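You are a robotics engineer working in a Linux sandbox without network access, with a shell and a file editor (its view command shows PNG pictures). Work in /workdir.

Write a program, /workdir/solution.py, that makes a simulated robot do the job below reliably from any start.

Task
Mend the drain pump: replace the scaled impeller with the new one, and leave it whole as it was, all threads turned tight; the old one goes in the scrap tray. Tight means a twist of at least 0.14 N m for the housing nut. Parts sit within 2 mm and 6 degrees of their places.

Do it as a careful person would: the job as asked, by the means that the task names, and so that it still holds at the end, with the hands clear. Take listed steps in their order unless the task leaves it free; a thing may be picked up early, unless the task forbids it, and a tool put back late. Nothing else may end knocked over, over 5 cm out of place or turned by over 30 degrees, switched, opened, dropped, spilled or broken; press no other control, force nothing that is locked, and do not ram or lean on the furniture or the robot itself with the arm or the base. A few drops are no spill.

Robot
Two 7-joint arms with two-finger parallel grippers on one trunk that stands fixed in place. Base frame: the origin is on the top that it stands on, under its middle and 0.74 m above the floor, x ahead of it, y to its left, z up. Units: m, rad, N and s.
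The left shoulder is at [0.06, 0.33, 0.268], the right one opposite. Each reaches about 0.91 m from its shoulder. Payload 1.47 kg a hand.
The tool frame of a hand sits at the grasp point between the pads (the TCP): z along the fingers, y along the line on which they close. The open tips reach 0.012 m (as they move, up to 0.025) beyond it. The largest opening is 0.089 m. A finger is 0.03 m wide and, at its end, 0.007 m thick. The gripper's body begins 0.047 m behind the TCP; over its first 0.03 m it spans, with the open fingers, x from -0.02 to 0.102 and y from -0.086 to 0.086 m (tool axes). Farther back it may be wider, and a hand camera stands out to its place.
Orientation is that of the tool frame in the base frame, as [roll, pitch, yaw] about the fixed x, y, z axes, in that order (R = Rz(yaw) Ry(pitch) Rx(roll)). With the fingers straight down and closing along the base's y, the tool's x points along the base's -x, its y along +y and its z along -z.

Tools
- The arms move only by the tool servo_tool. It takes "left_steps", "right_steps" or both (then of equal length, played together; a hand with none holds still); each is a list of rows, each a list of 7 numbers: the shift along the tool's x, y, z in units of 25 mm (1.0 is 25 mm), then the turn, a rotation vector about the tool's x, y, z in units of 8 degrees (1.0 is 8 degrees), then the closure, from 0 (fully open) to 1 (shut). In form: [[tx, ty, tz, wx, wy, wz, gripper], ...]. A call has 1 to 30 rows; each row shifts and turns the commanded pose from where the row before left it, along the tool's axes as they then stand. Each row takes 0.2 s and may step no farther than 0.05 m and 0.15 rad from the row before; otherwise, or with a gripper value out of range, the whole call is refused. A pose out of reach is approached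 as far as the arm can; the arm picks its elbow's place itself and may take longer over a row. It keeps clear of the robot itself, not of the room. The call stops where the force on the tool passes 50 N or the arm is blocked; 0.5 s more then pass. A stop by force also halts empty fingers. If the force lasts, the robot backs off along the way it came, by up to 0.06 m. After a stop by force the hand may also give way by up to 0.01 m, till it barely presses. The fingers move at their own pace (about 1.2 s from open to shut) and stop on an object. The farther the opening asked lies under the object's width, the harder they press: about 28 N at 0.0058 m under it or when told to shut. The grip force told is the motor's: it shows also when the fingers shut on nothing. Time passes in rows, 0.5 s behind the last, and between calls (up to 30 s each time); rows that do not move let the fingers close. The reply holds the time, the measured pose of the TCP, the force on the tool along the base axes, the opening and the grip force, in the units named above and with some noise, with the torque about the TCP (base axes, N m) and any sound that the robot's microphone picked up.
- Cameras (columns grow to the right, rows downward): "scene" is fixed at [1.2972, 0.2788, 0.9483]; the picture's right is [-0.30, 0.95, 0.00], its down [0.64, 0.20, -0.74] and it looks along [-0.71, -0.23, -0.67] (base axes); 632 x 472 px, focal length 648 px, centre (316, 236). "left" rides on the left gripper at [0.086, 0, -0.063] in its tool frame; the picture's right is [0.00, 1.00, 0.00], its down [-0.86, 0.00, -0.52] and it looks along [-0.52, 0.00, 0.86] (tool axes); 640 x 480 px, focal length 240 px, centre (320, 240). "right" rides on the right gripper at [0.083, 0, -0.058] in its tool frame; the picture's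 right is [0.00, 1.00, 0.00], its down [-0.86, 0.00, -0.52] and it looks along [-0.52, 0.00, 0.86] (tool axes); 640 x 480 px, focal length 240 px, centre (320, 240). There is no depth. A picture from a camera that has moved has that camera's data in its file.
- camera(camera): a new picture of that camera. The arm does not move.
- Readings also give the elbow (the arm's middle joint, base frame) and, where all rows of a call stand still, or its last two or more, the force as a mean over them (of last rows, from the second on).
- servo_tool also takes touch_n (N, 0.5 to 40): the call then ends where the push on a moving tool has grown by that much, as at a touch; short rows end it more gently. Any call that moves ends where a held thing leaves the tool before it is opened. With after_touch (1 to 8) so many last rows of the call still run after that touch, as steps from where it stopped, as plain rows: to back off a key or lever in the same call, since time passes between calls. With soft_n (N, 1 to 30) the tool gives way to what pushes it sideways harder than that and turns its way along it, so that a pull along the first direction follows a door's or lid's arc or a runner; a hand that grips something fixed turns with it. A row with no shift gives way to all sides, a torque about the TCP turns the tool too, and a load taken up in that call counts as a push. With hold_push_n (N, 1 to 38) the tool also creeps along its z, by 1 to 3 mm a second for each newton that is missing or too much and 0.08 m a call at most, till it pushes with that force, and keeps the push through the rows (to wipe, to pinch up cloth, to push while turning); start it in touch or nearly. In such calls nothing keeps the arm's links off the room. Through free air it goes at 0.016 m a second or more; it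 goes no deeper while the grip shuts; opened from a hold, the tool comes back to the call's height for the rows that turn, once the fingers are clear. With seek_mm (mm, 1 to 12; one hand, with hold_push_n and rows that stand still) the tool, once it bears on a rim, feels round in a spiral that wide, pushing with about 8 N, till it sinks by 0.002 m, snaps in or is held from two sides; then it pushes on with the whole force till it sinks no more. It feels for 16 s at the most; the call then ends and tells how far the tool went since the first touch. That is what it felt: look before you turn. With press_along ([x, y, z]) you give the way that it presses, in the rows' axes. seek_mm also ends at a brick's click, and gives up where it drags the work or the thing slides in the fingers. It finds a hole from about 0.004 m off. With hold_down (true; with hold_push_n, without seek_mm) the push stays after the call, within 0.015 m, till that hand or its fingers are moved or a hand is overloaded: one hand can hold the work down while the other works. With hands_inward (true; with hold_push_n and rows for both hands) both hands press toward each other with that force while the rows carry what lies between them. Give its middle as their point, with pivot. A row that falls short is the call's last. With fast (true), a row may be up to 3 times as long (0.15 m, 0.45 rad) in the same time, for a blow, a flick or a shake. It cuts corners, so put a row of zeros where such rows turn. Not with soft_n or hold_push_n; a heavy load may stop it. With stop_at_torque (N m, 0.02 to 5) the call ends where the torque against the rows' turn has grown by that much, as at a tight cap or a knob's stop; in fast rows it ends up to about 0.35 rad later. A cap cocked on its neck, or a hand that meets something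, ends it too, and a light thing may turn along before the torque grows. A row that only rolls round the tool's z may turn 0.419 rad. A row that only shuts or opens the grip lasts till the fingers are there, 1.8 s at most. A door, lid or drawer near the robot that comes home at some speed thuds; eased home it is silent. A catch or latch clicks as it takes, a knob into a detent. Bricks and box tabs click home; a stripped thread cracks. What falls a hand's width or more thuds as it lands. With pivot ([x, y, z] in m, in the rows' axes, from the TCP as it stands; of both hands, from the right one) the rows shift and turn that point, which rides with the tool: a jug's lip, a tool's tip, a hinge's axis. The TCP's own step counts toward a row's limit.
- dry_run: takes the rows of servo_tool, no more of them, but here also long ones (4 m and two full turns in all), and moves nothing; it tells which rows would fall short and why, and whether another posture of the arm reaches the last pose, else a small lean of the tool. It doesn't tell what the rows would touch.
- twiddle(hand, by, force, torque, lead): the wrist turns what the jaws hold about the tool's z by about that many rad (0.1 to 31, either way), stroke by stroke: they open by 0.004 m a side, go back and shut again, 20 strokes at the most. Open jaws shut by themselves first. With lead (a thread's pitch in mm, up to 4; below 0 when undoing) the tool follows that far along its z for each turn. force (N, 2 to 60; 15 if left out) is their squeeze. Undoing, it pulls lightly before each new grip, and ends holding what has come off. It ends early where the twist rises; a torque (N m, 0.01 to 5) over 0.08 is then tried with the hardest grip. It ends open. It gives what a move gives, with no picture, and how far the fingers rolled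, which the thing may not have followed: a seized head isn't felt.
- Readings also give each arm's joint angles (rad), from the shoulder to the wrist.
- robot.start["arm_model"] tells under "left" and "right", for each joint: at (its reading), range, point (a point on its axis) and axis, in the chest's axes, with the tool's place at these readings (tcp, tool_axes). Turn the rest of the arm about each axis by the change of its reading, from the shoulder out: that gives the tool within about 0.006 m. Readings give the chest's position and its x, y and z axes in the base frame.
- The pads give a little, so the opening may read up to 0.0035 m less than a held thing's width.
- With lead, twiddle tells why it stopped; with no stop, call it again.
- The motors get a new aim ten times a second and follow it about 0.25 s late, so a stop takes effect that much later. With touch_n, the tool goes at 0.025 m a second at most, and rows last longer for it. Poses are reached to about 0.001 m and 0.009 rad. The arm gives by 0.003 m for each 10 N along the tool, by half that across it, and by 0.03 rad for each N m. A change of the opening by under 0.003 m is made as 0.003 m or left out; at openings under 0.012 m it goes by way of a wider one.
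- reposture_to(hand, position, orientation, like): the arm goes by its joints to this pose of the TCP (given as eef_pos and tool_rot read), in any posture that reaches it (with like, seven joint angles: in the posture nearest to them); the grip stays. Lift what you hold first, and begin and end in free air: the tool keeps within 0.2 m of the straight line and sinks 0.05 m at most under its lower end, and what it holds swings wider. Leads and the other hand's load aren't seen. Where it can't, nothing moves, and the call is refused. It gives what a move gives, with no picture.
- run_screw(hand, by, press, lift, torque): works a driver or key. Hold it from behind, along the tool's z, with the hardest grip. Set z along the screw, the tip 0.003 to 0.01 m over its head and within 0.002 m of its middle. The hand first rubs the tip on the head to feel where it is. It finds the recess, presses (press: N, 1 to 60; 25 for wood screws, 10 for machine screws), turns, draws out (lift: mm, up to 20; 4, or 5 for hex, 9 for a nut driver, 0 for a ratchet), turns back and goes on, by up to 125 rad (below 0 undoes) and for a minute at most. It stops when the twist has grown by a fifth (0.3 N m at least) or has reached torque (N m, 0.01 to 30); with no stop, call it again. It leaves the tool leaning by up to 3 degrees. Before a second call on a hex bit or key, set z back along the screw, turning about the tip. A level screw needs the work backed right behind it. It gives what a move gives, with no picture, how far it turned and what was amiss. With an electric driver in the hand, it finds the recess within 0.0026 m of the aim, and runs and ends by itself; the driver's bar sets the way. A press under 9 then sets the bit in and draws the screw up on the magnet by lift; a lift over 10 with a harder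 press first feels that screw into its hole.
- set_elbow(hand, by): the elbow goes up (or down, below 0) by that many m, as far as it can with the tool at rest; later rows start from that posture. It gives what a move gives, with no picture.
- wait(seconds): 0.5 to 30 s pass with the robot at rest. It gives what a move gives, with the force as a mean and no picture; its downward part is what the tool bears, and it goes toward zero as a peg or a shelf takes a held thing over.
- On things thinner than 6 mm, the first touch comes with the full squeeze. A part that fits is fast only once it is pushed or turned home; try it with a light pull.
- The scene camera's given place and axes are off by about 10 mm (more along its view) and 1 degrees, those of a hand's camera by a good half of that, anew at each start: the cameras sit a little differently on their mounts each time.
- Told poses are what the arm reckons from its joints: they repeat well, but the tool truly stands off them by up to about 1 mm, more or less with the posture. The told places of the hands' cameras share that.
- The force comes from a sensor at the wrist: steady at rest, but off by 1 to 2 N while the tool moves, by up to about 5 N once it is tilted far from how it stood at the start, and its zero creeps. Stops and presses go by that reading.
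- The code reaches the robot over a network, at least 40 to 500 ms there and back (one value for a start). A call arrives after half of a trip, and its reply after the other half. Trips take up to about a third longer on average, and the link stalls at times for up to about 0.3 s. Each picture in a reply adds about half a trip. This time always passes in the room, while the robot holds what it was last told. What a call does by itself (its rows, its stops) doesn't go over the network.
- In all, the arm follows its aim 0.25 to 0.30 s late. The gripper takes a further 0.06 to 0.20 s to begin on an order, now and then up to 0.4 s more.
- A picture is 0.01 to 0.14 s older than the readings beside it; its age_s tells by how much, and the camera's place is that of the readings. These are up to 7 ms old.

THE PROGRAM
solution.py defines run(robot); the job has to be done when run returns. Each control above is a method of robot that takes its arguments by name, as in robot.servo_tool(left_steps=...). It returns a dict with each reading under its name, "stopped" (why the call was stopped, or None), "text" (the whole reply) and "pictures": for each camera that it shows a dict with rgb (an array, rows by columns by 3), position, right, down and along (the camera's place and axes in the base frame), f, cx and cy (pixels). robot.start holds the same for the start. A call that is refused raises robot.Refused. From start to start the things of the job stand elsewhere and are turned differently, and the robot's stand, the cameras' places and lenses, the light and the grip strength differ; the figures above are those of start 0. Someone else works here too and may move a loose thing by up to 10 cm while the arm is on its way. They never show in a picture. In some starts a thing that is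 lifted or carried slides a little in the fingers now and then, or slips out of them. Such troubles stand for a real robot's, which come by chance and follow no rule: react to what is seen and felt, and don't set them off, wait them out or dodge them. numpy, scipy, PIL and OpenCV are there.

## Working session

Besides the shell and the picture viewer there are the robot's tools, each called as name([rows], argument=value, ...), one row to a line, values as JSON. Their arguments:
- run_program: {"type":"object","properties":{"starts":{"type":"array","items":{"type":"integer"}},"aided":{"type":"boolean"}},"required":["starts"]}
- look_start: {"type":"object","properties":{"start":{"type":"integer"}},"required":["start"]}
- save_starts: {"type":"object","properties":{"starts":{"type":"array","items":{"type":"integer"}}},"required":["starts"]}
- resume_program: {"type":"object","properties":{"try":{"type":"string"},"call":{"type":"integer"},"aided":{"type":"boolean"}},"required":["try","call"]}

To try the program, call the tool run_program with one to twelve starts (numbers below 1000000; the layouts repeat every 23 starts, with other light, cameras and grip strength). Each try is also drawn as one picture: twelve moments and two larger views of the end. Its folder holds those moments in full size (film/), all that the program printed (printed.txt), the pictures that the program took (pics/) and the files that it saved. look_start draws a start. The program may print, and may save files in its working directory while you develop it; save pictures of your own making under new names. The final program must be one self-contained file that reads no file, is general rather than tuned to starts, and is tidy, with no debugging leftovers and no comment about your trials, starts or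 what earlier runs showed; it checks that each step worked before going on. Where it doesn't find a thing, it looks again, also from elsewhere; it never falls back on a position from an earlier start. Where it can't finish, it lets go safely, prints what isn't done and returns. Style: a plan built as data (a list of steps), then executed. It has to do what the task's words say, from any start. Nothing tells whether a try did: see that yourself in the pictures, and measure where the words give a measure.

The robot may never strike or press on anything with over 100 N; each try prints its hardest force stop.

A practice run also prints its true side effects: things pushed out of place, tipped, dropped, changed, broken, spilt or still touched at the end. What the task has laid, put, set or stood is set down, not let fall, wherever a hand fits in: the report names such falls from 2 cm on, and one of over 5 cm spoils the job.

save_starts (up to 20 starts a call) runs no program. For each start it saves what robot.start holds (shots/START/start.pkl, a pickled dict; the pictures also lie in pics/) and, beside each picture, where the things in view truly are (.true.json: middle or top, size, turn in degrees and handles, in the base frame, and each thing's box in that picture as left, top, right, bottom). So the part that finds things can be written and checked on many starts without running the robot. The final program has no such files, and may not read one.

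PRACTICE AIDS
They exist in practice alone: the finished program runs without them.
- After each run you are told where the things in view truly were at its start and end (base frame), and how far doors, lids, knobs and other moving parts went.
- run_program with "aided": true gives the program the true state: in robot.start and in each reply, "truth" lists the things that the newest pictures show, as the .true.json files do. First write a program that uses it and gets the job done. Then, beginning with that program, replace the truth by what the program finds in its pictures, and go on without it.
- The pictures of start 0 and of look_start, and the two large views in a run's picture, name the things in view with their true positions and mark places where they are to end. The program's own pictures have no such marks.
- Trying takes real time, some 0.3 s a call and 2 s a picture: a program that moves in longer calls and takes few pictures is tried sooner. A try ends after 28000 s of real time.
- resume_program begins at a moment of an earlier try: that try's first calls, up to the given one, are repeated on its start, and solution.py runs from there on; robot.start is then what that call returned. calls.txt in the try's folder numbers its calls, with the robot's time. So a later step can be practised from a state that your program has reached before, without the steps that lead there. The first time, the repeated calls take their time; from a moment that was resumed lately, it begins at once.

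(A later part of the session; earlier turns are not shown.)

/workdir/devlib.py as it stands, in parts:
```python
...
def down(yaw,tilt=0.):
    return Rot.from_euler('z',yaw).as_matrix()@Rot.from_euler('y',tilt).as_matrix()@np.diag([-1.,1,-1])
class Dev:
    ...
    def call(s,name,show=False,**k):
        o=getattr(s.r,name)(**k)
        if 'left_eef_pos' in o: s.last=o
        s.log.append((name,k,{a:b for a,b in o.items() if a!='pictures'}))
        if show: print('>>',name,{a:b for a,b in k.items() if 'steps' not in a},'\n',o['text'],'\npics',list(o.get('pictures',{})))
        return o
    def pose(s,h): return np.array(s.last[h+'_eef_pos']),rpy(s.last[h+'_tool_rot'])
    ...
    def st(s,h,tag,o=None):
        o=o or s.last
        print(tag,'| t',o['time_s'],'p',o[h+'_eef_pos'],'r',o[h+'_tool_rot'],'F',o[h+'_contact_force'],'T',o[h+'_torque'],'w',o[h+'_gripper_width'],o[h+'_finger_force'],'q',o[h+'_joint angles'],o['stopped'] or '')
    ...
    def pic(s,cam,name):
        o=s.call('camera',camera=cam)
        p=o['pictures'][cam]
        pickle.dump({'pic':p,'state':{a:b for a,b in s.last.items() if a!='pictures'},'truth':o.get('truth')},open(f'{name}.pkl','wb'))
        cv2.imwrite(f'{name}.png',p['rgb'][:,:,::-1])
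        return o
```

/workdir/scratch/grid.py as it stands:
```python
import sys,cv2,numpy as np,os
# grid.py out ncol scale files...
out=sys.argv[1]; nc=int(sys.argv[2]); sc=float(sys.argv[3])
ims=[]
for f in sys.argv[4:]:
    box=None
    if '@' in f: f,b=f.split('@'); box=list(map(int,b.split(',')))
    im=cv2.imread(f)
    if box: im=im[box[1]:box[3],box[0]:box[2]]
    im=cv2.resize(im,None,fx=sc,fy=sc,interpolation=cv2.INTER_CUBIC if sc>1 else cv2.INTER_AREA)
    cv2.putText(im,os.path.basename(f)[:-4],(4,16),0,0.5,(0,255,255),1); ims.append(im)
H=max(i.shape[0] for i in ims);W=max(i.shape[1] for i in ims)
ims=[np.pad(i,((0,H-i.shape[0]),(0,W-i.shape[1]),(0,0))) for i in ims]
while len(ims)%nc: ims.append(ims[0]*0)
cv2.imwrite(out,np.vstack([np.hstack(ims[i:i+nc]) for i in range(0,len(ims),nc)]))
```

run_program(starts=[0], aided=true)

```text
start 0: the program ran to its end; ended at 154 s after 47 calls; force stops 0; side effects: none; picture: runs/004_start0/film.png
truly, at the start (base frame, m): new impeller middle [0.275, -0.155, 0.013], turned -63.0 degrees; pump housing middle [0.375, 0.056, 0.085], turned 45.0 degrees; housing nut middle [0.335, 0.096, 0.08], turned 45.0 degrees; housing nut middle [0.356, 0.011, 0.08], turned 45.0 degrees; housing nut middle [0.42, 0.075, 0.08], turned 45.0 degrees; scrap tray top [0.505, 0.244, 0.004], turned 84.0 degrees; leaflet middle [0.243, 0.262, 0.133], turned 45.0 degrees; scrap tray middle [0.505, 0.244, 0.013], turned 84.0 degrees
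truly, at the end (base frame, m): new impeller middle [0.275, -0.155, 0.013], turned -63.0 degrees; pump housing middle [0.375, 0.056, 0.085], turned 45.0 degrees; housing nut middle [0.335, 0.096, 0.08], turned 45.0 degrees; housing nut middle [0.356, 0.011, 0.083], turned 179.0 degrees; housing nut middle [0.42, 0.075, 0.08], turned 45.0 degrees; scrap tray top [0.505, 0.244, 0.004], turned 84.0 degrees; leaflet middle [0.243, 0.262, 0.133], turned 45.0 degrees; scrap tray middle [0.505, 0.244, 0.013], turned 84.0 degrees
01, 0.08]
left_torque: [0.0, 0.02, 0.01]
left_gripper_width: 0.0888
left_finger_force: 0.0
left_joint angles: [1.525, -0.876, -0.838, 1.995, -0.623, 1.777, -2.381]
left_elbow: [0.0899, 0.5339, 0.483]
right_eef_pos: [0.3567, 0.0124, 0.1131]
right_tool_rot: [3.14, 0.0, 1.007]
right_contact_force: [0.2, 0.2, 0.2]
right_mean force: [0.11, 0.13, 0.22]
right_torque: [-0.04, 0.03, -0.02]
right_gripper_width: 0.0333
right_finger_force: 0.0
right_joint angles: [0.862, 0.11, -0.005, 2.267, -0.002, 0.764, -0.148]
right_elbow: [0.1149, -0.2659, 0.554]
chest position: [-0.0003, -0.0, 0.268]
chest axes: [[1.0, 0.0, 0.0], [0.0, 1.0, 0.0], [0.0, 0.0, 1.0]]
fingers rolled: -6.004
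strokes: 4 
pics []
dict_keys(['stopped', 'text', 'time_s', 'left_eef_pos', 'left_tool_rot', 'left_contact_force', 'left_mean force', 'left_torque', 'left_gripper_width', 'left_finger_force', 'left_joint angles', 'left_elbow', 'right_eef_pos', 'right_tool_rot', 'right_contact_force', 'right_mean force', 'right_torque', 'right_gripper_width', 'right_finger_force', 'right_joint angles', 'right_elbow', 'chest position', 'chest axes', 'fingers rolled', 'strokes', 'truth', 'pictures'])
>> twiddle {'hand': 'right', 'by': -31, 'force': 30, 'lead': -1.0} 
 time_s: 154.1
left_eef_pos: [0.4092, 0.2921, 0.3677]
left_tool_rot: [3.141, 0.0, 3.142]
left_contact_force: [0.1, 0.3, 0.1]
left_mean force: [0.03, 0.08, 0.13]
left_torque: [-0.05, 0.01, 0.0]
left_gripper_width: 0.0888
left_finger_force: 0.0
left_joint angles: [1.525, -0.876, -0.838, 1.995, -0.623, 1.777, -2.381]
left_elbow: [0.0899, 0.5339, 0.483]
right_eef_pos: [0.3567, 0.0119, 0.1156]
right_tool_rot: [3.135, 0.009, -2.651]
right_contact_force: [0.0, 0.0, 0.1]
right_mean force: [0.03, 0.1, 0.1]
right_torque: [0.01, 0.01, -0.01]
right_gripper_width: 0.0333
right_finger_force: 0.0
right_joint angles: [0.394, 0.108, 0.464, 2.278, -0.065, 0.756, -2.728]
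right_elbow: [0.1232, -0.2781, 0.554]
chest position: [-0.0003, -0.0, 0.268]
chest axes: [[1.0, 0.0, 0.0], [0.0, 1.0, 0.0], [0.0, 0.0, 1.0]]
fingers rolled: -15.184
strokes: 6 
pics []
[{'name': 'housing nut', 'centre': [0.335, 0.096, 0.08], 'size': [0.022, 0.022, 0.029], 'yaw': 45.0, 'tilt': 0, 'foot_top_z': [0.065, 0.094]}, {'name': 'housing nut', 'centre': [0.356, 0.011, 0.083], 'size': [0.022, 0.022, 0.029], 'yaw': 179.0, 'tilt': 0, 'foot_top_z': [0.068, 0.097]}, {'name': 'housing nut', 'centre': [0.42, 0.075, 0.08], 'size': [0.022, 0.022, 0.029], 'yaw': 45.0, 'tilt': 0, 'foot_top_z': [0.065, 0.094]}]
```

```bash
cd /workdir/runs/004_start0; grep -E "^(go|grip|>>)" printed.txt | cut -c1-250 | tail -22; tail -8 calls.txt; python3 ../../scratch/grid.py ../../scratch/c.png 3 2 c1.png@170,80,490,350 c3.png@170,80,490,350 d0.png@250,100,570,370 d1.png@250,100,570,370 e1.png@170,120,490,390 e3.png@170,120,490,390
```

```text
go [0.3707 0.0603 0.2   ] | t 3.8 p [0.3701, 0.0605, 0.199] r [3.138, 0.002, -2.442] F [0.1, 0.1, 0.3] T [-0.04, 0.02, -0.01] w 0.0888 0.1 q [1.719, 0.183, -0.867, 1.977, 0.164, 1.049, -3.063] 
go [0.3707 0.0603 0.145 ] | t 6.0 p [0.3712, 0.0606, 0.1451] r [-3.136, -0.002, -2.442] F [-0.1, -0.1, 0.2] T [0.02, -0.01, -0.01] w 0.0888 0.0 q [1.475, 0.234, -0.606, 2.049, 0.162, 0.908, -3.06] 
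go [0.3707 0.0603 0.145 ] | t 8.8 p [0.3708, 0.0602, 0.1452] r [-3.14, -0.001, 3.14] F [0.2, -0.2, 0.3] T [0.02, 0.03, -0.02] w 0.0888 0.0 q [1.517, 0.239, -0.651, 2.051, 0.182, 0.909, -2.374] 
go [0.3707 0.0603 0.145 ] | t 11.9 p [0.3709, 0.0603, 0.1452] r [-3.141, -0.002, 2.339] F [0.1, -0.2, 0.1] T [0.02, 0.02, -0.01] w 0.0888 0.2 q [1.62, 0.26, -0.763, 2.051, 0.229, 0.913, -1.606] 
go [0.3707 0.0603 0.145 ] | t 14.9 p [0.3711, 0.0606, 0.1453] r [3.141, -0.005, 1.539] F [0.1, 0.1, -0.1] T [-0.03, 0.02, 0.0] w 0.0888 0.1 q [1.752, 0.302, -0.911, 2.049, 0.302, 0.925, -0.86] 
go [0.3707 0.0603 0.2   ] | t 17.1 p [0.3704, 0.0592, 0.2001] r [3.138, 0.0, 1.541] F [0.1, 0.3, 0.1] T [-0.05, 0.02, -0.01] w 0.0888 0.0 q [1.787, 0.194, -0.941, 1.979, 0.176, 1.052, -0.773] 
go [0.3707 0.0603 0.145 ] | t 20.1 p [0.3706, 0.0607, 0.1459] r [-3.136, 0.0, 0.74] F [0.1, 0.0, 0.1] T [-0.01, 0.03, -0.01] w 0.0888 0.1 q [1.838, 0.34, -1.009, 2.042, 0.363, 0.942, -0.103] 
go [0.3707 0.0603 0.145 ] | t 23.2 p [0.3706, 0.0604, 0.1451] r [3.138, -0.005, 0.033] F [-0.2, 0.2, 0.3] T [-0.03, -0.02, -0.02] w 0.0888 0.0 q [1.963, 0.431, -1.159, 2.035, 0.471, 0.977, 0.529] 
go [0.3707 0.0603 0.2   ] | t 27.4 p [0.3709, 0.06, 0.2003] r [3.14, 0.0, 1.642] F [0.3, -0.1, -0.1] T [0.01, 0.05, -0.01] w 0.0888 0.0 q [1.784, 0.201, -0.939, 1.972, 0.183, 1.058, -0.88] 
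go [0.3707 0.0603 0.2   ] | t 30.2 p [0.3705, 0.0599, 0.2001] r [3.141, -0.002, 3.141] F [0.3, 0.1, 0.0] T [-0.01, 0.06, -0.02] w 0.0888 0.0 q [1.607, 0.164, -0.747, 1.974, 0.131, 1.051, -2.339] 
go [ 0.37 -0.1   0.2 ] | t 32.0 p [0.3697, -0.1005, 0.1997] r [3.138, -0.002, 3.138] F [0.1, 0.2, 0.0] T [-0.05, 0.01, -0.03] w 0.0888 0.0 q [1.499, -0.365, -0.805, 2.375, -0.297, 1.044, -2.257] 
go [ 0.37 -0.1   0.2 ] | t 35.0 p [0.3706, -0.1002, 0.1998] r [-3.14, 0.002, 1.575] F [0.3, -0.1, 0.2] T [0.01, 0.06, -0.02] w 0.0888 0.1 q [1.23, -0.29, -0.56, 2.377, -0.18, 1.021, -0.789] 
go [ 0.37 -0.06  0.2 ] | t 38.9 p [0.3693, -0.0596, 0.2004] r [-3.14, -0.002, -2.542] F [0.0, 0.2, -0.4] T [-0.04, 0.0, -0.01] w 0.0888 0.0 q [1.618, -0.251, -0.853, 2.295, -0.222, 1.026, -2.845] 
go [ 0.34 -0.06  0.1 ] | t 40.5 p [0.3404, -0.0603, 0.1] r [-3.137, 0.501, -2.54] F [0.0, -0.1, 0.1] T [-0.01, 0.01, 0.01] w 0.0888 0.1 q [1.051, -0.166, -0.475, 2.772, -1.326, 0.063, -1.871] 
go [ 0.3  -0.04  0.06] | t 42.9 p [0.3003, -0.0391, 0.0607] r [3.138, 0.502, -2.543] F [0.0, -0.1, 0.0] T [0.0, -0.01, 0.02] w 0.0888 0.1 q [1.094, -0.012, -0.365, 2.676, -1.909, 0.066, -1.119] 
go [ 0.3  -0.04  0.2 ] | t 46.2 p [0.299, -0.0405, 0.1997] r [3.138, 0.004, -3.141] F [0.0, 0.2, 0.0] T [-0.02, 0.0, -0.02] w 0.0888 0.0 q [1.365, -0.321, -0.454, 2.419, -0.166, 1.014, -2.122] 
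go [0.356 0.011 0.16 ] | t 49.6 p [0.3564, 0.0113, 0.1591] r [-3.138, 0.004, 1.279] F [-0.2, 0.0, 0.3] T [0.0, -0.04, -0.02] w 0.0359 0.1 q [1.183, 0.031, -0.33, 2.215, 0.014, 0.902, -0.435] 
>> servo_tool {'touch_n': 5} 
go [0.356 0.011 0.111] | t 52.2 p [0.3557, 0.011, 0.1107] r [3.138, 0.0, 1.283] F [0.1, 0.1, 0.0] T [-0.03, 0.02, -0.01] w 0.0359 0.1 q [1.171, 0.113, -0.316, 2.278, 0.047, 0.754, -0.461] 
grip 1.000 | t 53.7 p [0.3563, 0.011, 0.1119] r [3.136, -0.002, 1.283] F [1.9, 0.4, 1.4] T [0.0, 0.02, -0.13] w 0.0218 27.7 q [1.171, 0.112, -0.316, 2.278, 0.045, 0.754, -0.459] 
>> twiddle {'hand': 'right', 'by': -6, 'force': 30, 'lead': -1.0} 
>> twiddle {'hand': 'right', 'by': -31, 'force': 30, 'lead': -1.0} 
40 52.2 s camera
41 53.7 s servo_tool
42 53.8 s camera
43 89.3 s twiddle
44 89.4 s camera
45 154.1 s twiddle
46 154.2 s camera
47 154.4 s camera
```

View /workdir/scratch/c.png

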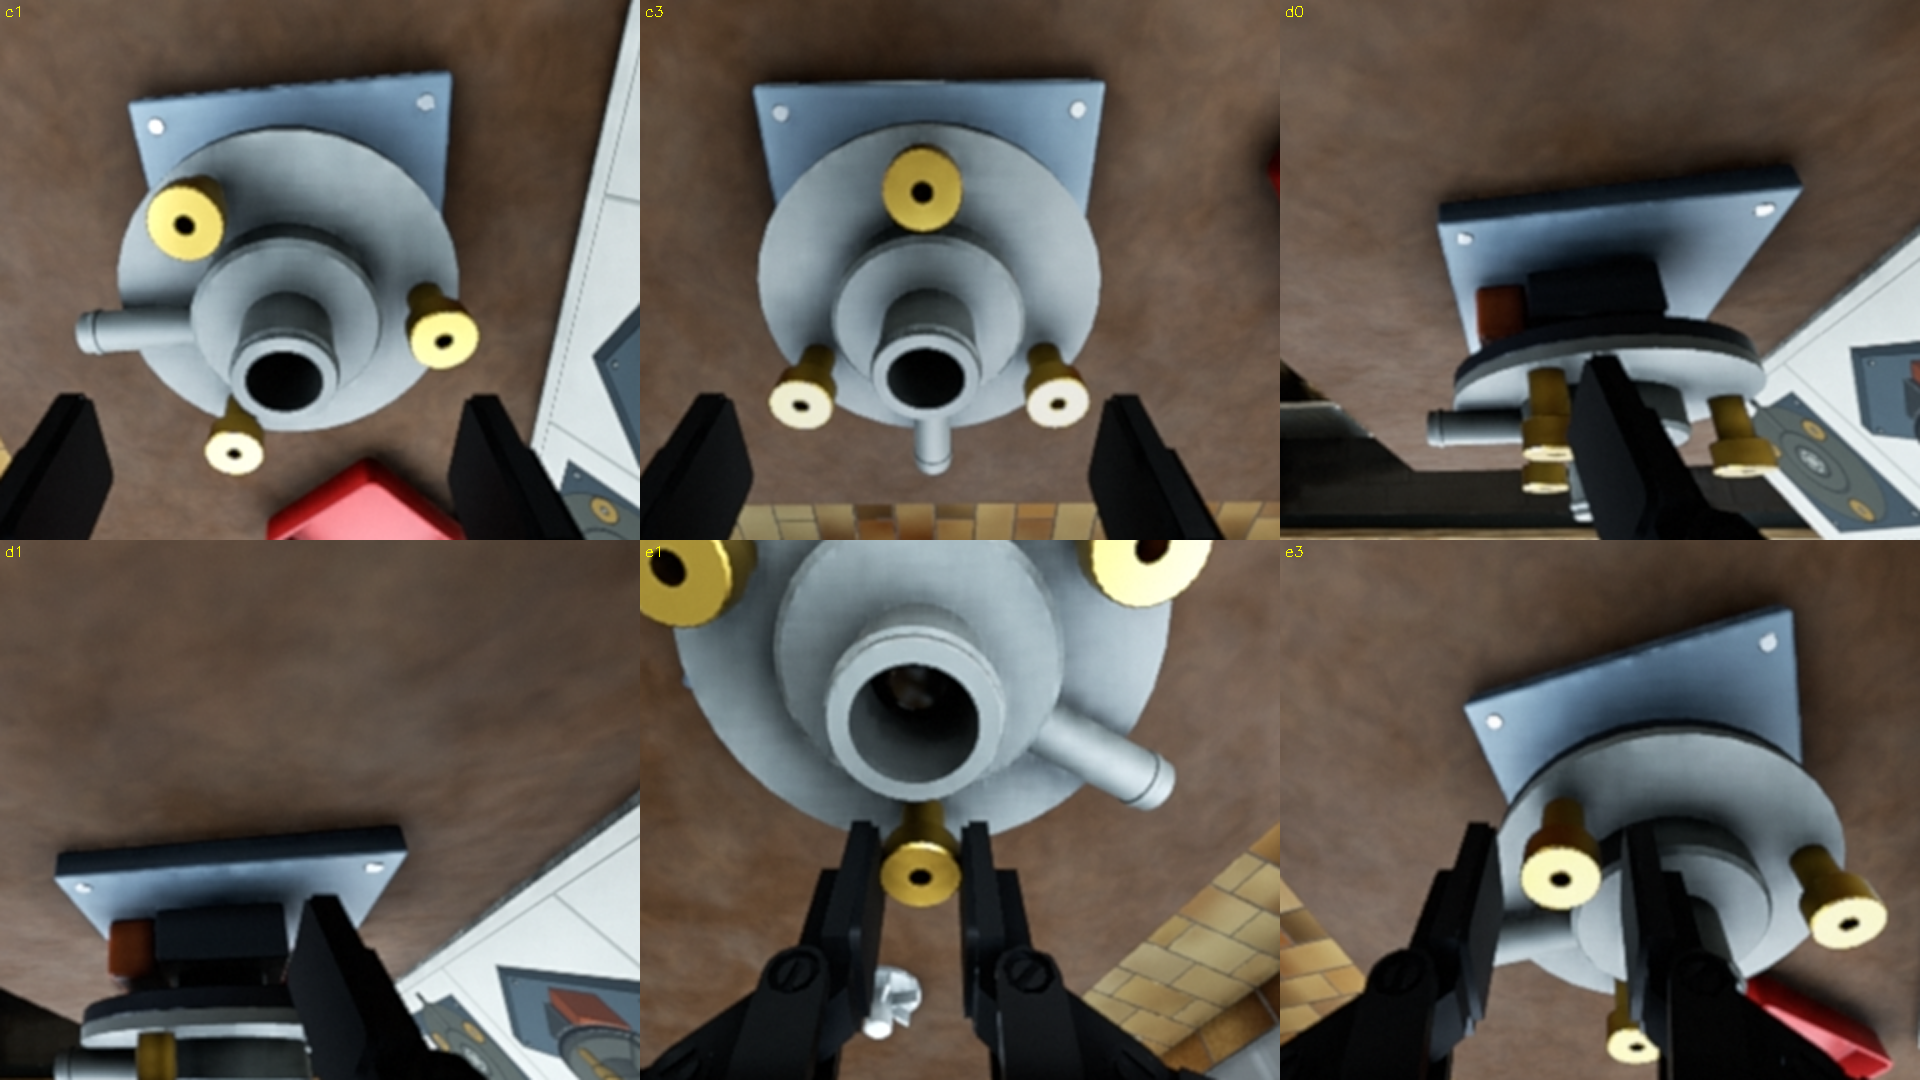

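```bash
cd /workdir; cat > solution.py <<'E'
import sys; sys.path.insert(0,'/workdir')
from devlib import *
def tail(o): print({k:v for k,v in o.items() if not k.startswith(('left_','right_','chest')) and k not in('text','truth','pictures')}); print(o['text'].split('\n')[-3:])
def run(robot):
    d=Dev(robot); h='right'
    for i in range(5):
        o=d.call('twiddle',hand=h,by=-12,force=30,lead=-1.0); tail(o); d.st(h,'tw')
        print([t for t in d.pic(h,f'e{i}')['truth'] if 'nut' in t['name'] and t['centre'][1]<0.03])
        if o[h+'_finger_force']>3: break
E
```

```text
(no output)
```

resume_program(try="004_start0", call=45, aided=true)

```text
start 0: the program ran to its end; ended at 271 s after 4 calls; force stops 0; side effects: dp nut1 is still touched; picture: runs/005_start0/film.png
truly, at the start (base frame, m): new impeller middle [0.275, -0.155, 0.013], turned -63.0 degrees; pump housing middle [0.375, 0.056, 0.085], turned 45.0 degrees; housing nut middle [0.335, 0.096, 0.08], turned 45.0 degrees; housing nut middle [0.356, 0.011, 0.08], turned 45.0 degrees; housing nut middle [0.42, 0.075, 0.08], turned 45.0 degrees; scrap tray top [0.505, 0.244, 0.004], turned 84.0 degrees; leaflet middle [0.243, 0.262, 0.133], turned 45.0 degrees; scrap tray middle [0.505, 0.244, 0.013], turned 84.0 degrees
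truly, at the end (base frame, m): new impeller middle [0.275, -0.155, 0.013], turned -63.0 degrees; pump housing middle [0.375, 0.056, 0.085], turned 45.0 degrees; housing nut middle [0.335, 0.096, 0.08], turned 45.0 degrees; housing nut middle [0.356, 0.012, 0.091], turned 14.0 degrees; housing nut middle [0.42, 0.075, 0.08], turned 45.0 degrees; scrap tray top [0.505, 0.244, 0.004], turned 84.0 degrees; leaflet middle [0.243, 0.262, 0.133], turned 45.0 degrees; scrap tray middle [0.505, 0.244, 0.013], turned 84.0 degrees
{'stopped': None, 'time_s': 215.1, 'fingers rolled': -12.008, 'strokes': 5}
['chest axes: [[1.0, 0.0, 0.0], [0.0, 1.0, 0.0], [0.0, 0.0, 1.0]]', 'fingers rolled: -12.008', 'strokes: 5']
tw | t 215.1 p [0.3564, 0.0121, 0.1167] r [3.122, -0.003, 3.058] F [0.2, 0.1, 0.2] T [-0.01, 0.04, -0.01] w 0.0333 0.0 q [0.335, 0.106, 0.52, 2.281, -0.058, 0.756, -2.164] 
[{'name': 'housing nut', 'centre': [0.356, 0.011, 0.085], 'size': [0.022, 0.022, 0.029], 'yaw': 146.0, 'tilt': 0, 'foot_top_z': [0.07, 0.099]}]
{'stopped': 'it has come off its thread and is still held', 'time_s': 270.7, 'fingers rolled': -10.996, 'strokes': 6}
['fingers rolled: -10.996', 'strokes: 6', 'stopped: it has come off its thread and is still held']
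tw | t 270.7 p [0.3565, 0.0116, 0.1236] r [3.123, 0.002, -2.702] F [0.3, -0.1, -0.4] T [0.0, 0.05, -0.01] w 0.0215 27.5 q [0.278, 0.098, 0.578, 2.269, -0.052, 0.782, -2.691] it has come off its thread and is still held
[{'name': 'housing nut', 'centre': [0.356, 0.012, 0.091], 'size': [0.022, 0.022, 0.029], 'yaw': 14.0, 'tilt': 2, 'foot_top_z': [0.076, 0.106]}]
```

```bash
cd /workdir; cat > solution.py <<'E'
import sys; sys.path.insert(0,'/workdir')
from devlib import *
def run(robot):
    d=Dev(robot); h='right'
    cmd=list(d.pose(h))
    def err(tag):
        p,R=d.pose(h); o=d.last
        print(tag,'t',o['time_s'],'e',np.round((p-cmd[0])*1e3,1),np.round(Rot.from_matrix(R@cmd[1].T).as_rotvec()*1e3,0),'F',o[h+'_contact_force'],'Tz',o[h+'_torque'][2],'w',o[h+'_gripper_width'],o[h+'_finger_force'],o['stopped'] or '')
    def rows(p,R,g,n=None):
        r=d.rows(cmd[0],cmd[1],np.array(p),R,g,n=n); cmd[:]=[np.array(p,float),R]; return r
    def send(r,tag,**k):
        d.call('servo_tool',right_steps=r,**k); err(tag)
    c=np.array([0.3707,0.0603,0]); n=np.array([0.3565,0.0113,0])
    y0=-0.8
    send(rows(n+[0,0,0.2],down(y0),0.64),'far'); d.call('wait',seconds=0.5); err('wait'); d.call('wait',seconds=2); err('wait')
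    send(rows(n+[0,0,0.15],down(y0),0.64),'down'); d.call('wait',seconds=0.5); err('wait')
    send(rows(n+[0.0005,0,0.15],down(y0),0.64),'+.5'); send(rows(n+[0.001,0,0.15],down(y0),0.64),'+.5');send(rows(n+[0.0,0,0.15],down(y0),0.64),'-1')
    z=0.111
    send(rows(n+[0,0,z],down(y0),0.64),'down')
    send(rows(n+[0,0,z],down(y0),1),'grip')
    send(rows(n+[0,0,z+0.002],down(y0),1),'pull'); send(rows(n+[0,0,z+0.002],down(y0),1),'still');send(rows(n+[0,0,z+0.002],down(y0),1),'still')
    send(rows(n+[0,0,z],down(y0),1),'back')
    for i in range(1,7):
        send(rows(n+[0,0,z],down(y0+0.05*i),1),'loosen')
    send(rows(n+[0,0,z],down(y0+0.3),0.65),'open')
    S=2.0; y=y0+0.3
    for k in range(26):
        r=[]
        r+=rows(n+[0,0,z],down(y),0.65)
        r+=rows(n+[0,0,z],down(y0),0.65,n=5)
        r+=rows(n+[0,0,z],down(y0),0.65)
        r+=rows(n+[0,0,z],down(y0),1)
        y=y0+S
        r+=rows(n+[0,0,z],down(y),1,n=5)
        z+=S/6.283*0.001
        r+=rows(n+[0,0,z+0.002],down(y),1)
        send(r,f'stroke {k}')
        if k>3 and abs(d.last[h+'_contact_force'][2])<1.2: break
        send(rows(n+[0,0,z],down(y),1),'relax')
    d.pic(h,'off')
    send(rows(n+[0,0,z+0.03],down(y),1),'lift',touch_n=8); d.pic(h,'off2')
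E
```

```text
(no output)
```

run_program(starts=[0], aided=true)

```text
start 0: the program ran to its end; ended at 135 s after 61 calls; force stops 0; side effects: dp nut1 is still touched; picture: runs/006_start0/film.png
truly, at the start (base frame, m): new impeller middle [0.275, -0.155, 0.013], turned -63.0 degrees; pump housing middle [0.375, 0.056, 0.085], turned 45.0 degrees; housing nut middle [0.335, 0.096, 0.08], turned 45.0 degrees; housing nut middle [0.356, 0.011, 0.08], turned 45.0 degrees; housing nut middle [0.42, 0.075, 0.08], turned 45.0 degrees; scrap tray top [0.505, 0.244, 0.004], turned 84.0 degrees; leaflet middle [0.243, 0.262, 0.133], turned 45.0 degrees; scrap tray middle [0.505, 0.244, 0.013], turned 84.0 degrees
truly, at the end (base frame, m): new impeller middle [0.275, -0.155, 0.013], turned -63.0 degrees; pump housing middle [0.375, 0.056, 0.085], turned 45.0 degrees; housing nut middle [0.335, 0.096, 0.08], turned 45.0 degrees; housing nut middle [0.356, 0.011, 0.114], turned 57.0 degrees; housing nut middle [0.42, 0.075, 0.08], turned 45.0 degrees; scrap tray top [0.505, 0.244, 0.004], turned 84.0 degrees; leaflet middle [0.243, 0.262, 0.133], turned 45.0 degrees; scrap tray middle [0.505, 0.244, 0.013], turned 84.0 degrees
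 28.1 
stroke 5 t 58.6 e [ 0.   0.9 -0.8] [ 1. -2.  3.] F [3.0, 3.7, -3.0] Tz -0.03 w 0.0218 27.4 
relax t 59.4 e [0.  0.9 1.2] [ 1. -2.  3.] F [2.4, 1.2, 2.1] Tz 0.0 w 0.0218 27.9 
stroke 6 t 64.0 e [ 0.3  1.2 -1.4] [ 1. -2. -4.] F [3.1, 5.1, -3.7] Tz -0.02 w 0.0218 27.6 
relax t 64.8 e [0.3 1.2 0.6] [ 1. -2. -2.] F [2.9, 4.1, 0.1] Tz -0.01 w 0.0218 28.2 
stroke 7 t 69.6 e [ 0.   0.4 -1.2] [-2. -1. -4.] F [3.2, 2.5, -2.5] Tz 0.0 w 0.0215 27.7 
relax t 70.4 e [0.  0.5 0.8] [-4.  2. -4.] F [0.4, -0.1, 3.2] Tz -0.02 w 0.0215 27.6 
stroke 8 t 75.6 e [ 0.   0.7 -1.8] [ 1. -3. -0.] F [4.0, 4.4, -5.5] Tz -0.04 w 0.0211 28.4 
relax t 76.4 e [0.  0.7 0.2] [ 3. -3.  1.] F [2.9, 2.1, 0.1] Tz -0.03 w 0.0211 27.8 
stroke 9 t 81.0 e [ 0.5  1.1 -1.6] [ 2. -3.  5.] F [3.7, 6.8, -6.8] Tz -0.04 w 0.0215 27.6 
relax t 81.8 e [0.5 1.1 0.4] [ 2. -3.  3.] F [2.4, 4.3, 0.2] Tz -0.04 w 0.0215 27.8 
stroke 10 t 87.0 e [ 0.3  0.7 -1.7] [-1. -6.  1.] F [4.0, 4.0, -5.6] Tz -0.03 w 0.0218 27.5 
relax t 87.8 e [0.3 0.7 0.3] [-0. -6.  3.] F [2.8, 3.9, 0.0] Tz -0.03 w 0.0218 27.7 
stroke 11 t 92.9 e [ 0.2  1.2 -1.5] [ 1. -2.  5.] F [2.9, 5.2, -4.2] Tz -0.02 w 0.0218 28.1 
relax t 93.7 e [0.2 1.2 0.5] [ 1. -2.  5.] F [2.8, 4.0, 0.3] Tz -0.02 w 0.0218 27.9 
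stroke 12 t 98.4 e [ 0.1  0.8 -1.5] [-2. -1. -6.] F [3.6, 2.8, -2.9] Tz -0.02 w 0.0215 27.7 
relax t 99.2 e [0.1 0.8 0.5] [-2. -1. -4.] F [3.2, 2.0, 0.1] Tz -0.01 w 0.0215 27.8 
stroke 13 t 103.8 e [ 0.1  0.9 -1.5] [ 1. -2.  1.] F [3.4, 5.1, -3.8] Tz -0.01 w 0.0211 27.7 
relax t 104.6 e [0.1 0.9 0.5] [-1. -1.  1.] F [3.2, 3.8, 0.2] Tz 0.0 w 0.0211 27.9 
stroke 14 t 110.0 e [ 0.3  1.1 -1.7] [ 2. -3.  5.] F [3.6, 7.1, -6.8] Tz -0.04 w 0.0215 27.4 
relax t 110.8 e [0.3 1.1 0.3] [ 1. -2.  5.] F [2.4, 4.5, 0.2] Tz -0.04 w 0.0215 28.7 
stroke 15 t 115.7 e [ 0.2  1.1 -1.7] [ 2. -7. -0.] F [3.5, 5.7, -4.2] Tz -0.03 w 0.0215 28.4 
relax t 116.5 e [0.2 1.1 0.3] [-0. -6. -0.] F [3.0, 4.4, 0.0] Tz -0.03 w 0.0215 27.4 
stroke 16 t 121.2 e [ 0.2  1.  -1.9] [ 3. -3.  1.] F [3.9, 4.0, -5.4] Tz -0.03 w 0.0218 28.0 
relax t 122.0 e [0.2 1.  0.1] [ 3. -3.  1.] F [2.9, 1.7, 0.2] Tz -0.03 w 0.0218 28.0 
stroke 17 t 127.0 e [ 0.1  0.9 -1.3] [ 1. -2.  5.] F [3.1, 5.1, -3.6] Tz -0.02 w 0.0218 27.6 
relax t 127.8 e [0.1 1.  0.7] [-1. -1.  3.] F [2.6, 1.2, 2.1] Tz 0.01 w 0.0218 28.0 
stroke 18 t 132.5 e [-0.2  0.3 -1. ] [3. 0. 1.] F [1.6, 0.4, -0.2] Tz -0.01 w 0.0215 27.6 
lift t 134.4 e [-0.2  0.3 -0.7] [ 3.  5. -1.] F [0.1, 0.0, -0.4] Tz -0.02 w 0.0215 28.2
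```

```bash
cd /workdir; cat $(ls -d runs/* | tail -1)/printed.txt | head -40
```

```text
far t 3.4 e [-0.6  0.7 -0.1] [ 1. -1. -1.] F [0.1, -0.1, 0.1] Tz 0.0 w 0.0318 0.1 
wait t 4.4 e [-0.5  0.2  0.1] [ 4. -1.  0.] F [0.1, -0.1, 0.0] Tz -0.01 w 0.0318 0.0 
wait t 7.0 e [-0.5  0.3  0.1] [ 4. -1.  0.] F [-0.1, -0.1, 0.0] Tz -0.01 w 0.0318 0.1 
down t 8.2 e [-0.4 -0.2 -0.3] [ 0. -0.  0.] F [0.0, -0.1, 0.0] Tz -0.01 w 0.0318 0.1 
wait t 9.2 e [-0.5 -0.1 -0.1] [3. 0. 0.] F [0.0, -0.1, 0.0] Tz -0.01 w 0.0318 0.1 
+.5 t 10.0 e [0.  0.2 0. ] [3. 0. 0.] F [-0.1, -0.1, 0.1] Tz -0.02 w 0.0318 0.0 
+.5 t 10.8 e [-0.5  0.2  0. ] [ 1. -1.  0.] F [0.0, -0.1, 0.2] Tz -0.02 w 0.0318 0.1 
-1 t 11.6 e [-0.5  0.   0. ] [ 1. -1.  0.] F [0.0, -0.2, 0.1] Tz -0.02 w 0.0318 0.0 
down t 12.6 e [-0.3  0.   0.5] [ 0. -0.  0.] F [0.3, 0.1, 0.2] Tz -0.01 w 0.0318 0.1 
grip t 13.8 e [0.3 0.8 0.7] [ 4. -1.  0.] F [2.1, 2.2, 0.2] Tz 0.03 w 0.0218 27.7 
pull t 14.6 e [ 0.3  0.8 -1.3] [ 3. -3.  0.] F [3.1, 2.1, -2.5] Tz -0.05 w 0.0218 27.9 
still t 15.4 e [ 0.3  0.8 -1.3] [ 3. -3.  0.] F [3.2, 2.0, -2.4] Tz 0.03 w 0.0218 28.0 
still t 16.2 e [ 0.3  0.8 -1.3] [ 4. -4.  0.] F [2.8, 2.1, -2.5] Tz 0.0 w 0.0218 28.0 
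back t 17.0 e [0.3 0.8 0.7] [ 4. -4.  0.] F [2.5, 0.7, -0.1] Tz 0.0 w 0.0218 27.8 
loosen t 17.8 e [0.1 1.  0.7] [ 4. -1. -4.] F [3.3, 2.0, 0.0] Tz -0.12 w 0.0218 28.0 
loosen t 18.6 e [0.5 0.7 0.6] [ 6.  1. -5.] F [2.8, 1.7, 0.1] Tz -0.12 w 0.0218 27.3 
loosen t 19.4 e [0.5 0.7 0.6] [ 3. -2. -1.] F [2.7, 2.1, -0.1] Tz -0.06 w 0.0215 27.9 
loosen t 20.4 e [0.4 0.8 0.7] [6. 2. 1.] F [2.9, 2.2, 0.0] Tz -0.03 w 0.0215 28.3 
loosen t 21.1 e [0.2 0.9 0.7] [ 5. -3. -4.] F [2.6, 2.1, 0.3] Tz -0.11 w 0.0211 28.2 
loosen t 21.9 e [0.  1.1 0.7] [ 0. -3. -3.] F [2.7, 3.0, 0.2] Tz -0.14 w 0.0211 28.2 
open t 23.6 e [-0.1  1.1  0.7] [ 0. -3. -1.] F [0.1, 0.0, 0.4] Tz -0.02 w 0.0303 0.0 
stroke 0 t 29.8 e [ 0.1  1.  -1.4] [ 1. -2. -0.] F [3.5, 5.1, -4.4] Tz 0.0 w 0.0218 28.1 
relax t 30.6 e [0.1 1.  0.6] [ 1. -2. -0.] F [2.2, 3.4, 0.2] Tz -0.01 w 0.0218 28.2 
stroke 1 t 35.9 e [ 0.2  1.1 -1.4] [ 2. -0.  3.] F [3.4, 6.2, -6.4] Tz -0.02 w 0.0218 28.2 
relax t 36.6 e [0.2 1.1 0.6] [ 2. -0.  4.] F [2.4, 4.0, 0.1] Tz -0.01 w 0.0218 28.1 
stroke 2 t 42.1 e [ 0.   0.8 -1.1] [-1. -1.  4.] F [4.1, 3.8, -4.0] Tz -0.01 w 0.0211 27.7 
relax t 42.9 e [0.  0.8 0.9] [-1. -1.  4.] F [2.7, 0.8, 1.9] Tz 0.0 w 0.0211 27.7 
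stroke 3 t 47.5 e [ 0.1  1.1 -1.3] [ 2. -5.  1.] F [3.3, 4.9, -4.0] Tz -0.04 w 0.0215 27.8 
relax t 48.3 e [0.1 1.1 0.7] [ 3. -3.  3.] F [2.4, 3.6, 0.3] Tz -0.04 w 0.0215 28.4 
stroke 4 t 53.2 e [ 0.   0.9 -1.9] [-1. -1. -1.] F [3.4, 4.3, -5.3] Tz -0.05 w 0.0215 27.7 
relax t 54.0 e [0.  0.9 0.1] [-1. -3. -1.] F [2.5, 2.0, 0.2] Tz -0.03 w 0.0215 28.1 
stroke 5 t 58.6 e [ 0.   0.9 -0.8] [ 1. -2.  3.] F [3.0, 3.7, -3.0] Tz -0.03 w 0.0218 27.4 
relax t 59.4 e [0.  0.9 1.2] [ 1. -2.  3.] F [2.4, 1.2, 2.1] Tz 0.0 w 0.0218 27.9 
stroke 6 t 64.0 e [ 0.3  1.2 -1.4] [ 1. -2. -4.] F [3.1, 5.1, -3.7] Tz -0.02 w 0.0218 27.6 
relax t 64.8 e [0.3 1.2 0.6] [ 1. -2. -2.] F [2.9, 4.1, 0.1] Tz -0.01 w 0.0218 28.2 
stroke 7 t 69.6 e [ 0.   0.4 -1.2] [-2. -1. -4.] F [3.2, 2.5, -2.5] Tz 0.0 w 0.0215 27.7 
relax t 70.4 e [0.  0.5 0.8] [-4.  2. -4.] F [0.4, -0.1, 3.2] Tz -0.02 w 0.0215 27.6 
stroke 8 t 75.6 e [ 0.   0.7 -1.8] [ 1. -3. -0.] F [4.0, 4.4, -5.5] Tz -0.04 w 0.0211 28.4 
relax t 76.4 e [0.  0.7 0.2] [ 3. -3.  1.] F [2.9, 2.1, 0.1] Tz -0.03 w 0.0211 27.8 
stroke 9 t 81.0 e [ 0.5  1.1 -1.6] [ 2. -3.  5.] F [3.7, 6.8, -6.8] Tz -0.04 w 0.0215 27.6 
```

```bash
cd /workdir; cat >> devlib.py <<'E'

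class Hand:
    """tracked commanded pose"""
    def __init__(s,d,h,g=0.):
        s.d=d; s.h=h; s.sync(); s.g=g
    def sync(s): s.p,s.R=s.d.pose(s.h)
    @property
    def F(s): return np.array(s.d.last[s.h+'_contact_force'])
    @property
    def T(s): return np.array(s.d.last[s.h+'_torque'])
    @property
    def pos(s): return s.d.pose(s.h)[0]
    def rows(s,p=None,R=None,g=None,n=None,step=0.03):
        p=s.p if p is None else np.array(p,float); R=s.R if R is None else R
        if g is not None: s.g=g
        r=s.d.rows(s.p,s.R,p,R,s.g,n=n,step=step); s.p,s.R=p,R; return r
    def err(s,tag):
        p,R=s.d.pose(s.h); o=s.d.last; h=s.h
        ex={k:v for k,v in o.items() if not k.startswith(('left_','right_','chest','right joints','left joints')) and k not in('text','truth','pictures','time_s','stopped')}
        print(tag,'t',o['time_s'],'p',np.round(p*1e3,1),'e',np.round((p-s.p)*1e3,1),np.round(Rot.from_matrix(R@s.R.T).as_rotvec()*1e3,0),'F',o[h+'_contact_force'],'T',o[h+'_torque'],'w',o[h+'_gripper_width'],o[h+'_finger_force'],o['stopped'] or '',ex or '')
    def send(s,r,tag=None,**k):
        for i in range(0,len(r),30):
            o=s.d.call('servo_tool',**{s.h+'_steps':r[i:i+30]},**k)
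            if o['stopped']: break
        if tag: s.err(tag)
        if o['stopped'] or 'hold_push_n' in k: s.sync()
        return o
    def go(s,p=None,R=None,g=None,tag=None,n=None,step=0.03,**k): return s.send(s.rows(p,R,g,n,step),tag,**k)
    def truth(s,name,cam=None,save='tmp'):
        t=[t for t in s.d.pic(cam or s.h,save)['truth'] if name in t['name'] and 'centre' in t]
        print('   truth',[(a['name'][:7],a['centre'],a['yaw'],a['tilt']) for a in t]); return t
def yaw_of(R): return np.arctan2(-R[1,0],-R[0,0])
E
cat > solution.py <<'E'
import sys; sys.path.insert(0,'/workdir')
from devlib import *
def unscrew(H,n,y0,S=2.8):
    z=0.111; n=np.array(n)
    H.go(n+[0,0,0.16],down(y0),0.64); H.go(n+[0,0,z])
    for k in range(26):
        r=[]
        if k:
            r+=H.rows(n+[0,0,z]); r+=H.rows(g=0.65); r+=H.rows(R=down(y0),n=7)
        r+=H.rows(g=1); r+=H.rows(R=down(y0+S),n=7)
        z+=S/6.283*0.001
        r+=H.rows(n+[0,0,z+0.0025])
        H.send(r,f'stroke {k}' if k%4==0 or k>11 else None)
        if abs(H.F[2])<1.5: break
    H.go(n+[0,0,0.16],tag='lift')
def put(H,xy,yaw,zt):
    H.go([*xy,0.16],down(yaw)); H.go([*xy,zt+0.012]); H.go([*xy,zt-0.006],touch_n=3,tag='touch',step=0.002)
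    H.go(g=H.g-0.4,tag='open'); H.go([*xy,0.16])
def run(robot):
    d=Dev(robot); H=Hand(d,'right',1.)
    H.go(H.p+[0,0,0.02])
    put(H,(0.20,-0.12),0.3,0.046)
    unscrew(H,(0.335,0.097,0),-2.2); put(H,(0.20,-0.18),0.3,0.046)
    unscrew(H,(0.4203,0.0755,0),-2.2); put(H,(0.26,-0.06),0.3,0.046)
    c=np.array([0.3707,0.0613,0])
    H.go(c+[0,0,0.17],down(-0.785),0.45); H.truth('',save='h0')
    H.go(c+[0,0,0.117],touch_n=5,tag='at inlet'); H.go(g=1,tag='grip'); H.truth('hous',save='h1')
    H.go(c+[0,0,0.125],tag='lift',step=0.002); H.go(c+[0,0,0.18],tag='lift',step=0.01); H.truth('',save='h2')
    H.go([0.39,-0.09,0.18],tag='over'); H.truth('hous',save='h3');H.go([0.39,-0.09,0.07])
    H.go([0.39,-0.09,0.05],touch_n=3,step=0.002,tag='touch'); H.go(g=0.45); H.go([0.39,-0.09,0.16]); H.truth('hous',save='h4')
    H.go(c+[0,0,0.15],down(-0.785),0.); H.truth('',save='p0')
    H.go(c+[0,0,0.125],down(0.)); H.truth('imp',save='p1')
E
```

```text
(no output)
```

resume_program(try="006_start0", call=61, aided=true)

```text
start 0: the program ran to its end; ended at 344 s after 69 calls; force stops 0; side effects: none; picture: runs/007_start0/film.png
truly, at the start (base frame, m): new impeller middle [0.275, -0.155, 0.013], turned -63.0 degrees; pump housing middle [0.375, 0.056, 0.085], turned 45.0 degrees; housing nut middle [0.335, 0.096, 0.08], turned 45.0 degrees; housing nut middle [0.356, 0.011, 0.08], turned 45.0 degrees; housing nut middle [0.42, 0.075, 0.08], turned 45.0 degrees; scrap tray top [0.505, 0.244, 0.004], turned 84.0 degrees; leaflet middle [0.243, 0.262, 0.133], turned 45.0 degrees; scrap tray middle [0.505, 0.244, 0.013], turned 84.0 degrees
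truly, at the end (base frame, m): new impeller middle [0.275, -0.155, 0.013], turned -63.0 degrees; pump housing middle [0.393, -0.096, 0.025], turned 45.0 degrees; housing nut middle [0.199, -0.18, 0.015], turned 105.0 degrees; housing nut middle [0.2, -0.121, 0.015], turned 5.0 degrees; housing nut middle [0.26, -0.06, 0.015], turned 105.0 degrees; scaled impeller middle [0.371, 0.06, 0.073], turned 45.0 degrees; scrap tray top [0.505, 0.244, 0.004], turned 84.0 degrees; leaflet middle [0.243, 0.262, 0.133], turned 45.0 degrees; scrap tray middle [0.505, 0.244, 0.013], turned 84.0 degrees
0), ('scrap t', [0.505, 0.244, 0.013], 84.0, 0)]
at inlet t 326.7 p [371.1  60.9 116. ] e [ 0.4 -0.4 -1. ] [-3.  6. -2.] F [0.3, 0.0, 0.4] T [-0.02, 0.05, -0.02] w 0.0488 0.0  
grip t 328.3 p [371.1  60.9 116. ] e [ 0.4 -0.4 -1. ] [-3.  6. -2.] F [0.9, 0.5, 0.3] T [-0.01, 0.08, -0.03] w 0.0318 27.9  
   truth [('pump ho', [0.375, 0.055, 0.085], 45.0, 0), ('housing', [0.199, -0.18, 0.015], 105.0, 0), ('housing', [0.2, -0.121, 0.015], 5.0, 0), ('housing', [0.26, -0.06, 0.015], 105.0, 0)]
lift t 329.8 p [370.9  60.3 123.7] e [ 0.2 -1.  -1.3] [-3.  6. -2.] F [0.5, 0.2, -1.2] T [0.03, 0.04, -0.01] w 0.0318 28.2  
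lift t 331.6 p [371.1  60.8 179.2] e [ 0.4 -0.5 -0.8] [-3.  6. -2.] F [0.2, 0.1, -0.8] T [-0.02, 0.05, -0.01] w 0.0318 27.9  
   truth [('new imp', [0.275, -0.155, 0.013], -63.0, 0), ('pump ho', [0.375, 0.056, 0.148], 45.0, 0), ('housing', [0.199, -0.18, 0.015], 105.0, 0), ('housing', [0.2, -0.121, 0.015], 5.0, 0), ('housing', [0.26, -0.06, 0.015], 105.0, 0), ('leaflet', [0.243, 0.262, 0.133], 45.0, 0), ('scrap t', [0.505, 0.244, 0.013], 84.0, 0)]
over t 333.6 p [389.8 -90.6 179.4] e [-0.2 -0.6 -0.6] [-3.  6. -2.] F [0.4, 0.1, -1.1] T [-0.03, 0.07, -0.01] w 0.0318 28.5  
   truth [('pump ho', [0.394, -0.096, 0.148], 45.0, 0), ('housing', [0.199, -0.18, 0.015], 105.0, 0), ('housing', [0.2, -0.121, 0.015], 5.0, 0), ('housing', [0.26, -0.06, 0.015], 105.0, 0)]
touch t 337.7 p [389.1 -90.4  56. ] e [-0.9 -0.4  6. ] [-3.  6. -2.] F [0.1, -0.1, 0.5] T [0.08, 0.08, 0.0] w 0.0318 28.0 stopped in row 10 (right hand): the force on the tool changed by as much as was asked; the commanded pose now lies on the row's line, as far along as the tool got {'stopped in row 10 (right hand)': "the force on the tool changed by as much as was asked; the commanded pose now lies on the row's line, as far along as the tool got"}
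   truth [('pump ho', [0.393, -0.096, 0.025], 45.0, 0), ('housing', [0.199, -0.18, 0.015], 105.0, 0), ('housing', [0.2, -0.121, 0.015], 5.0, 0), ('housing', [0.26, -0.06, 0.015], 105.0, 0)]
   truth [('new imp', [0.275, -0.155, 0.013], -63.0, 0), ('pump ho', [0.393, -0.096, 0.025], 45.0, 0), ('housing', [0.199, -0.18, 0.015], 105.0, 0), ('housing', [0.2, -0.121, 0.015], 5.0, 0), ('housing', [0.26, -0.06, 0.015], 105.0, 0), ('scaled ', [0.371, 0.06, 0.073], 45.0, 0), ('leaflet', [0.243, 0.262, 0.133], 45.0, 0), ('scrap t', [0.505, 0.244, 0.013], 84.0, 0)]
   truth [('new imp', [0.275, -0.155, 0.013], -63.0, 0), ('scaled ', [0.371, 0.06, 0.073], 45.0, 0)]
```

```bash
cd /workdir; R=$(ls -d runs/* | tail -1); echo $R; tail -2 $R/calls.txt; cd $R;  python3 ../../scratch/grid.py ../../scratch/c.png 3 2 h0.png@170,80,490,350 h1.png@170,80,490,350 h3.png@170,80,490,350 h4.png@170,80,490,350 p0.png@170,80,490,350 p1.png@170,80,490,350
```

```text
runs/007_start0
129 344.2 s servo_tool
130 344.2 s camera
```

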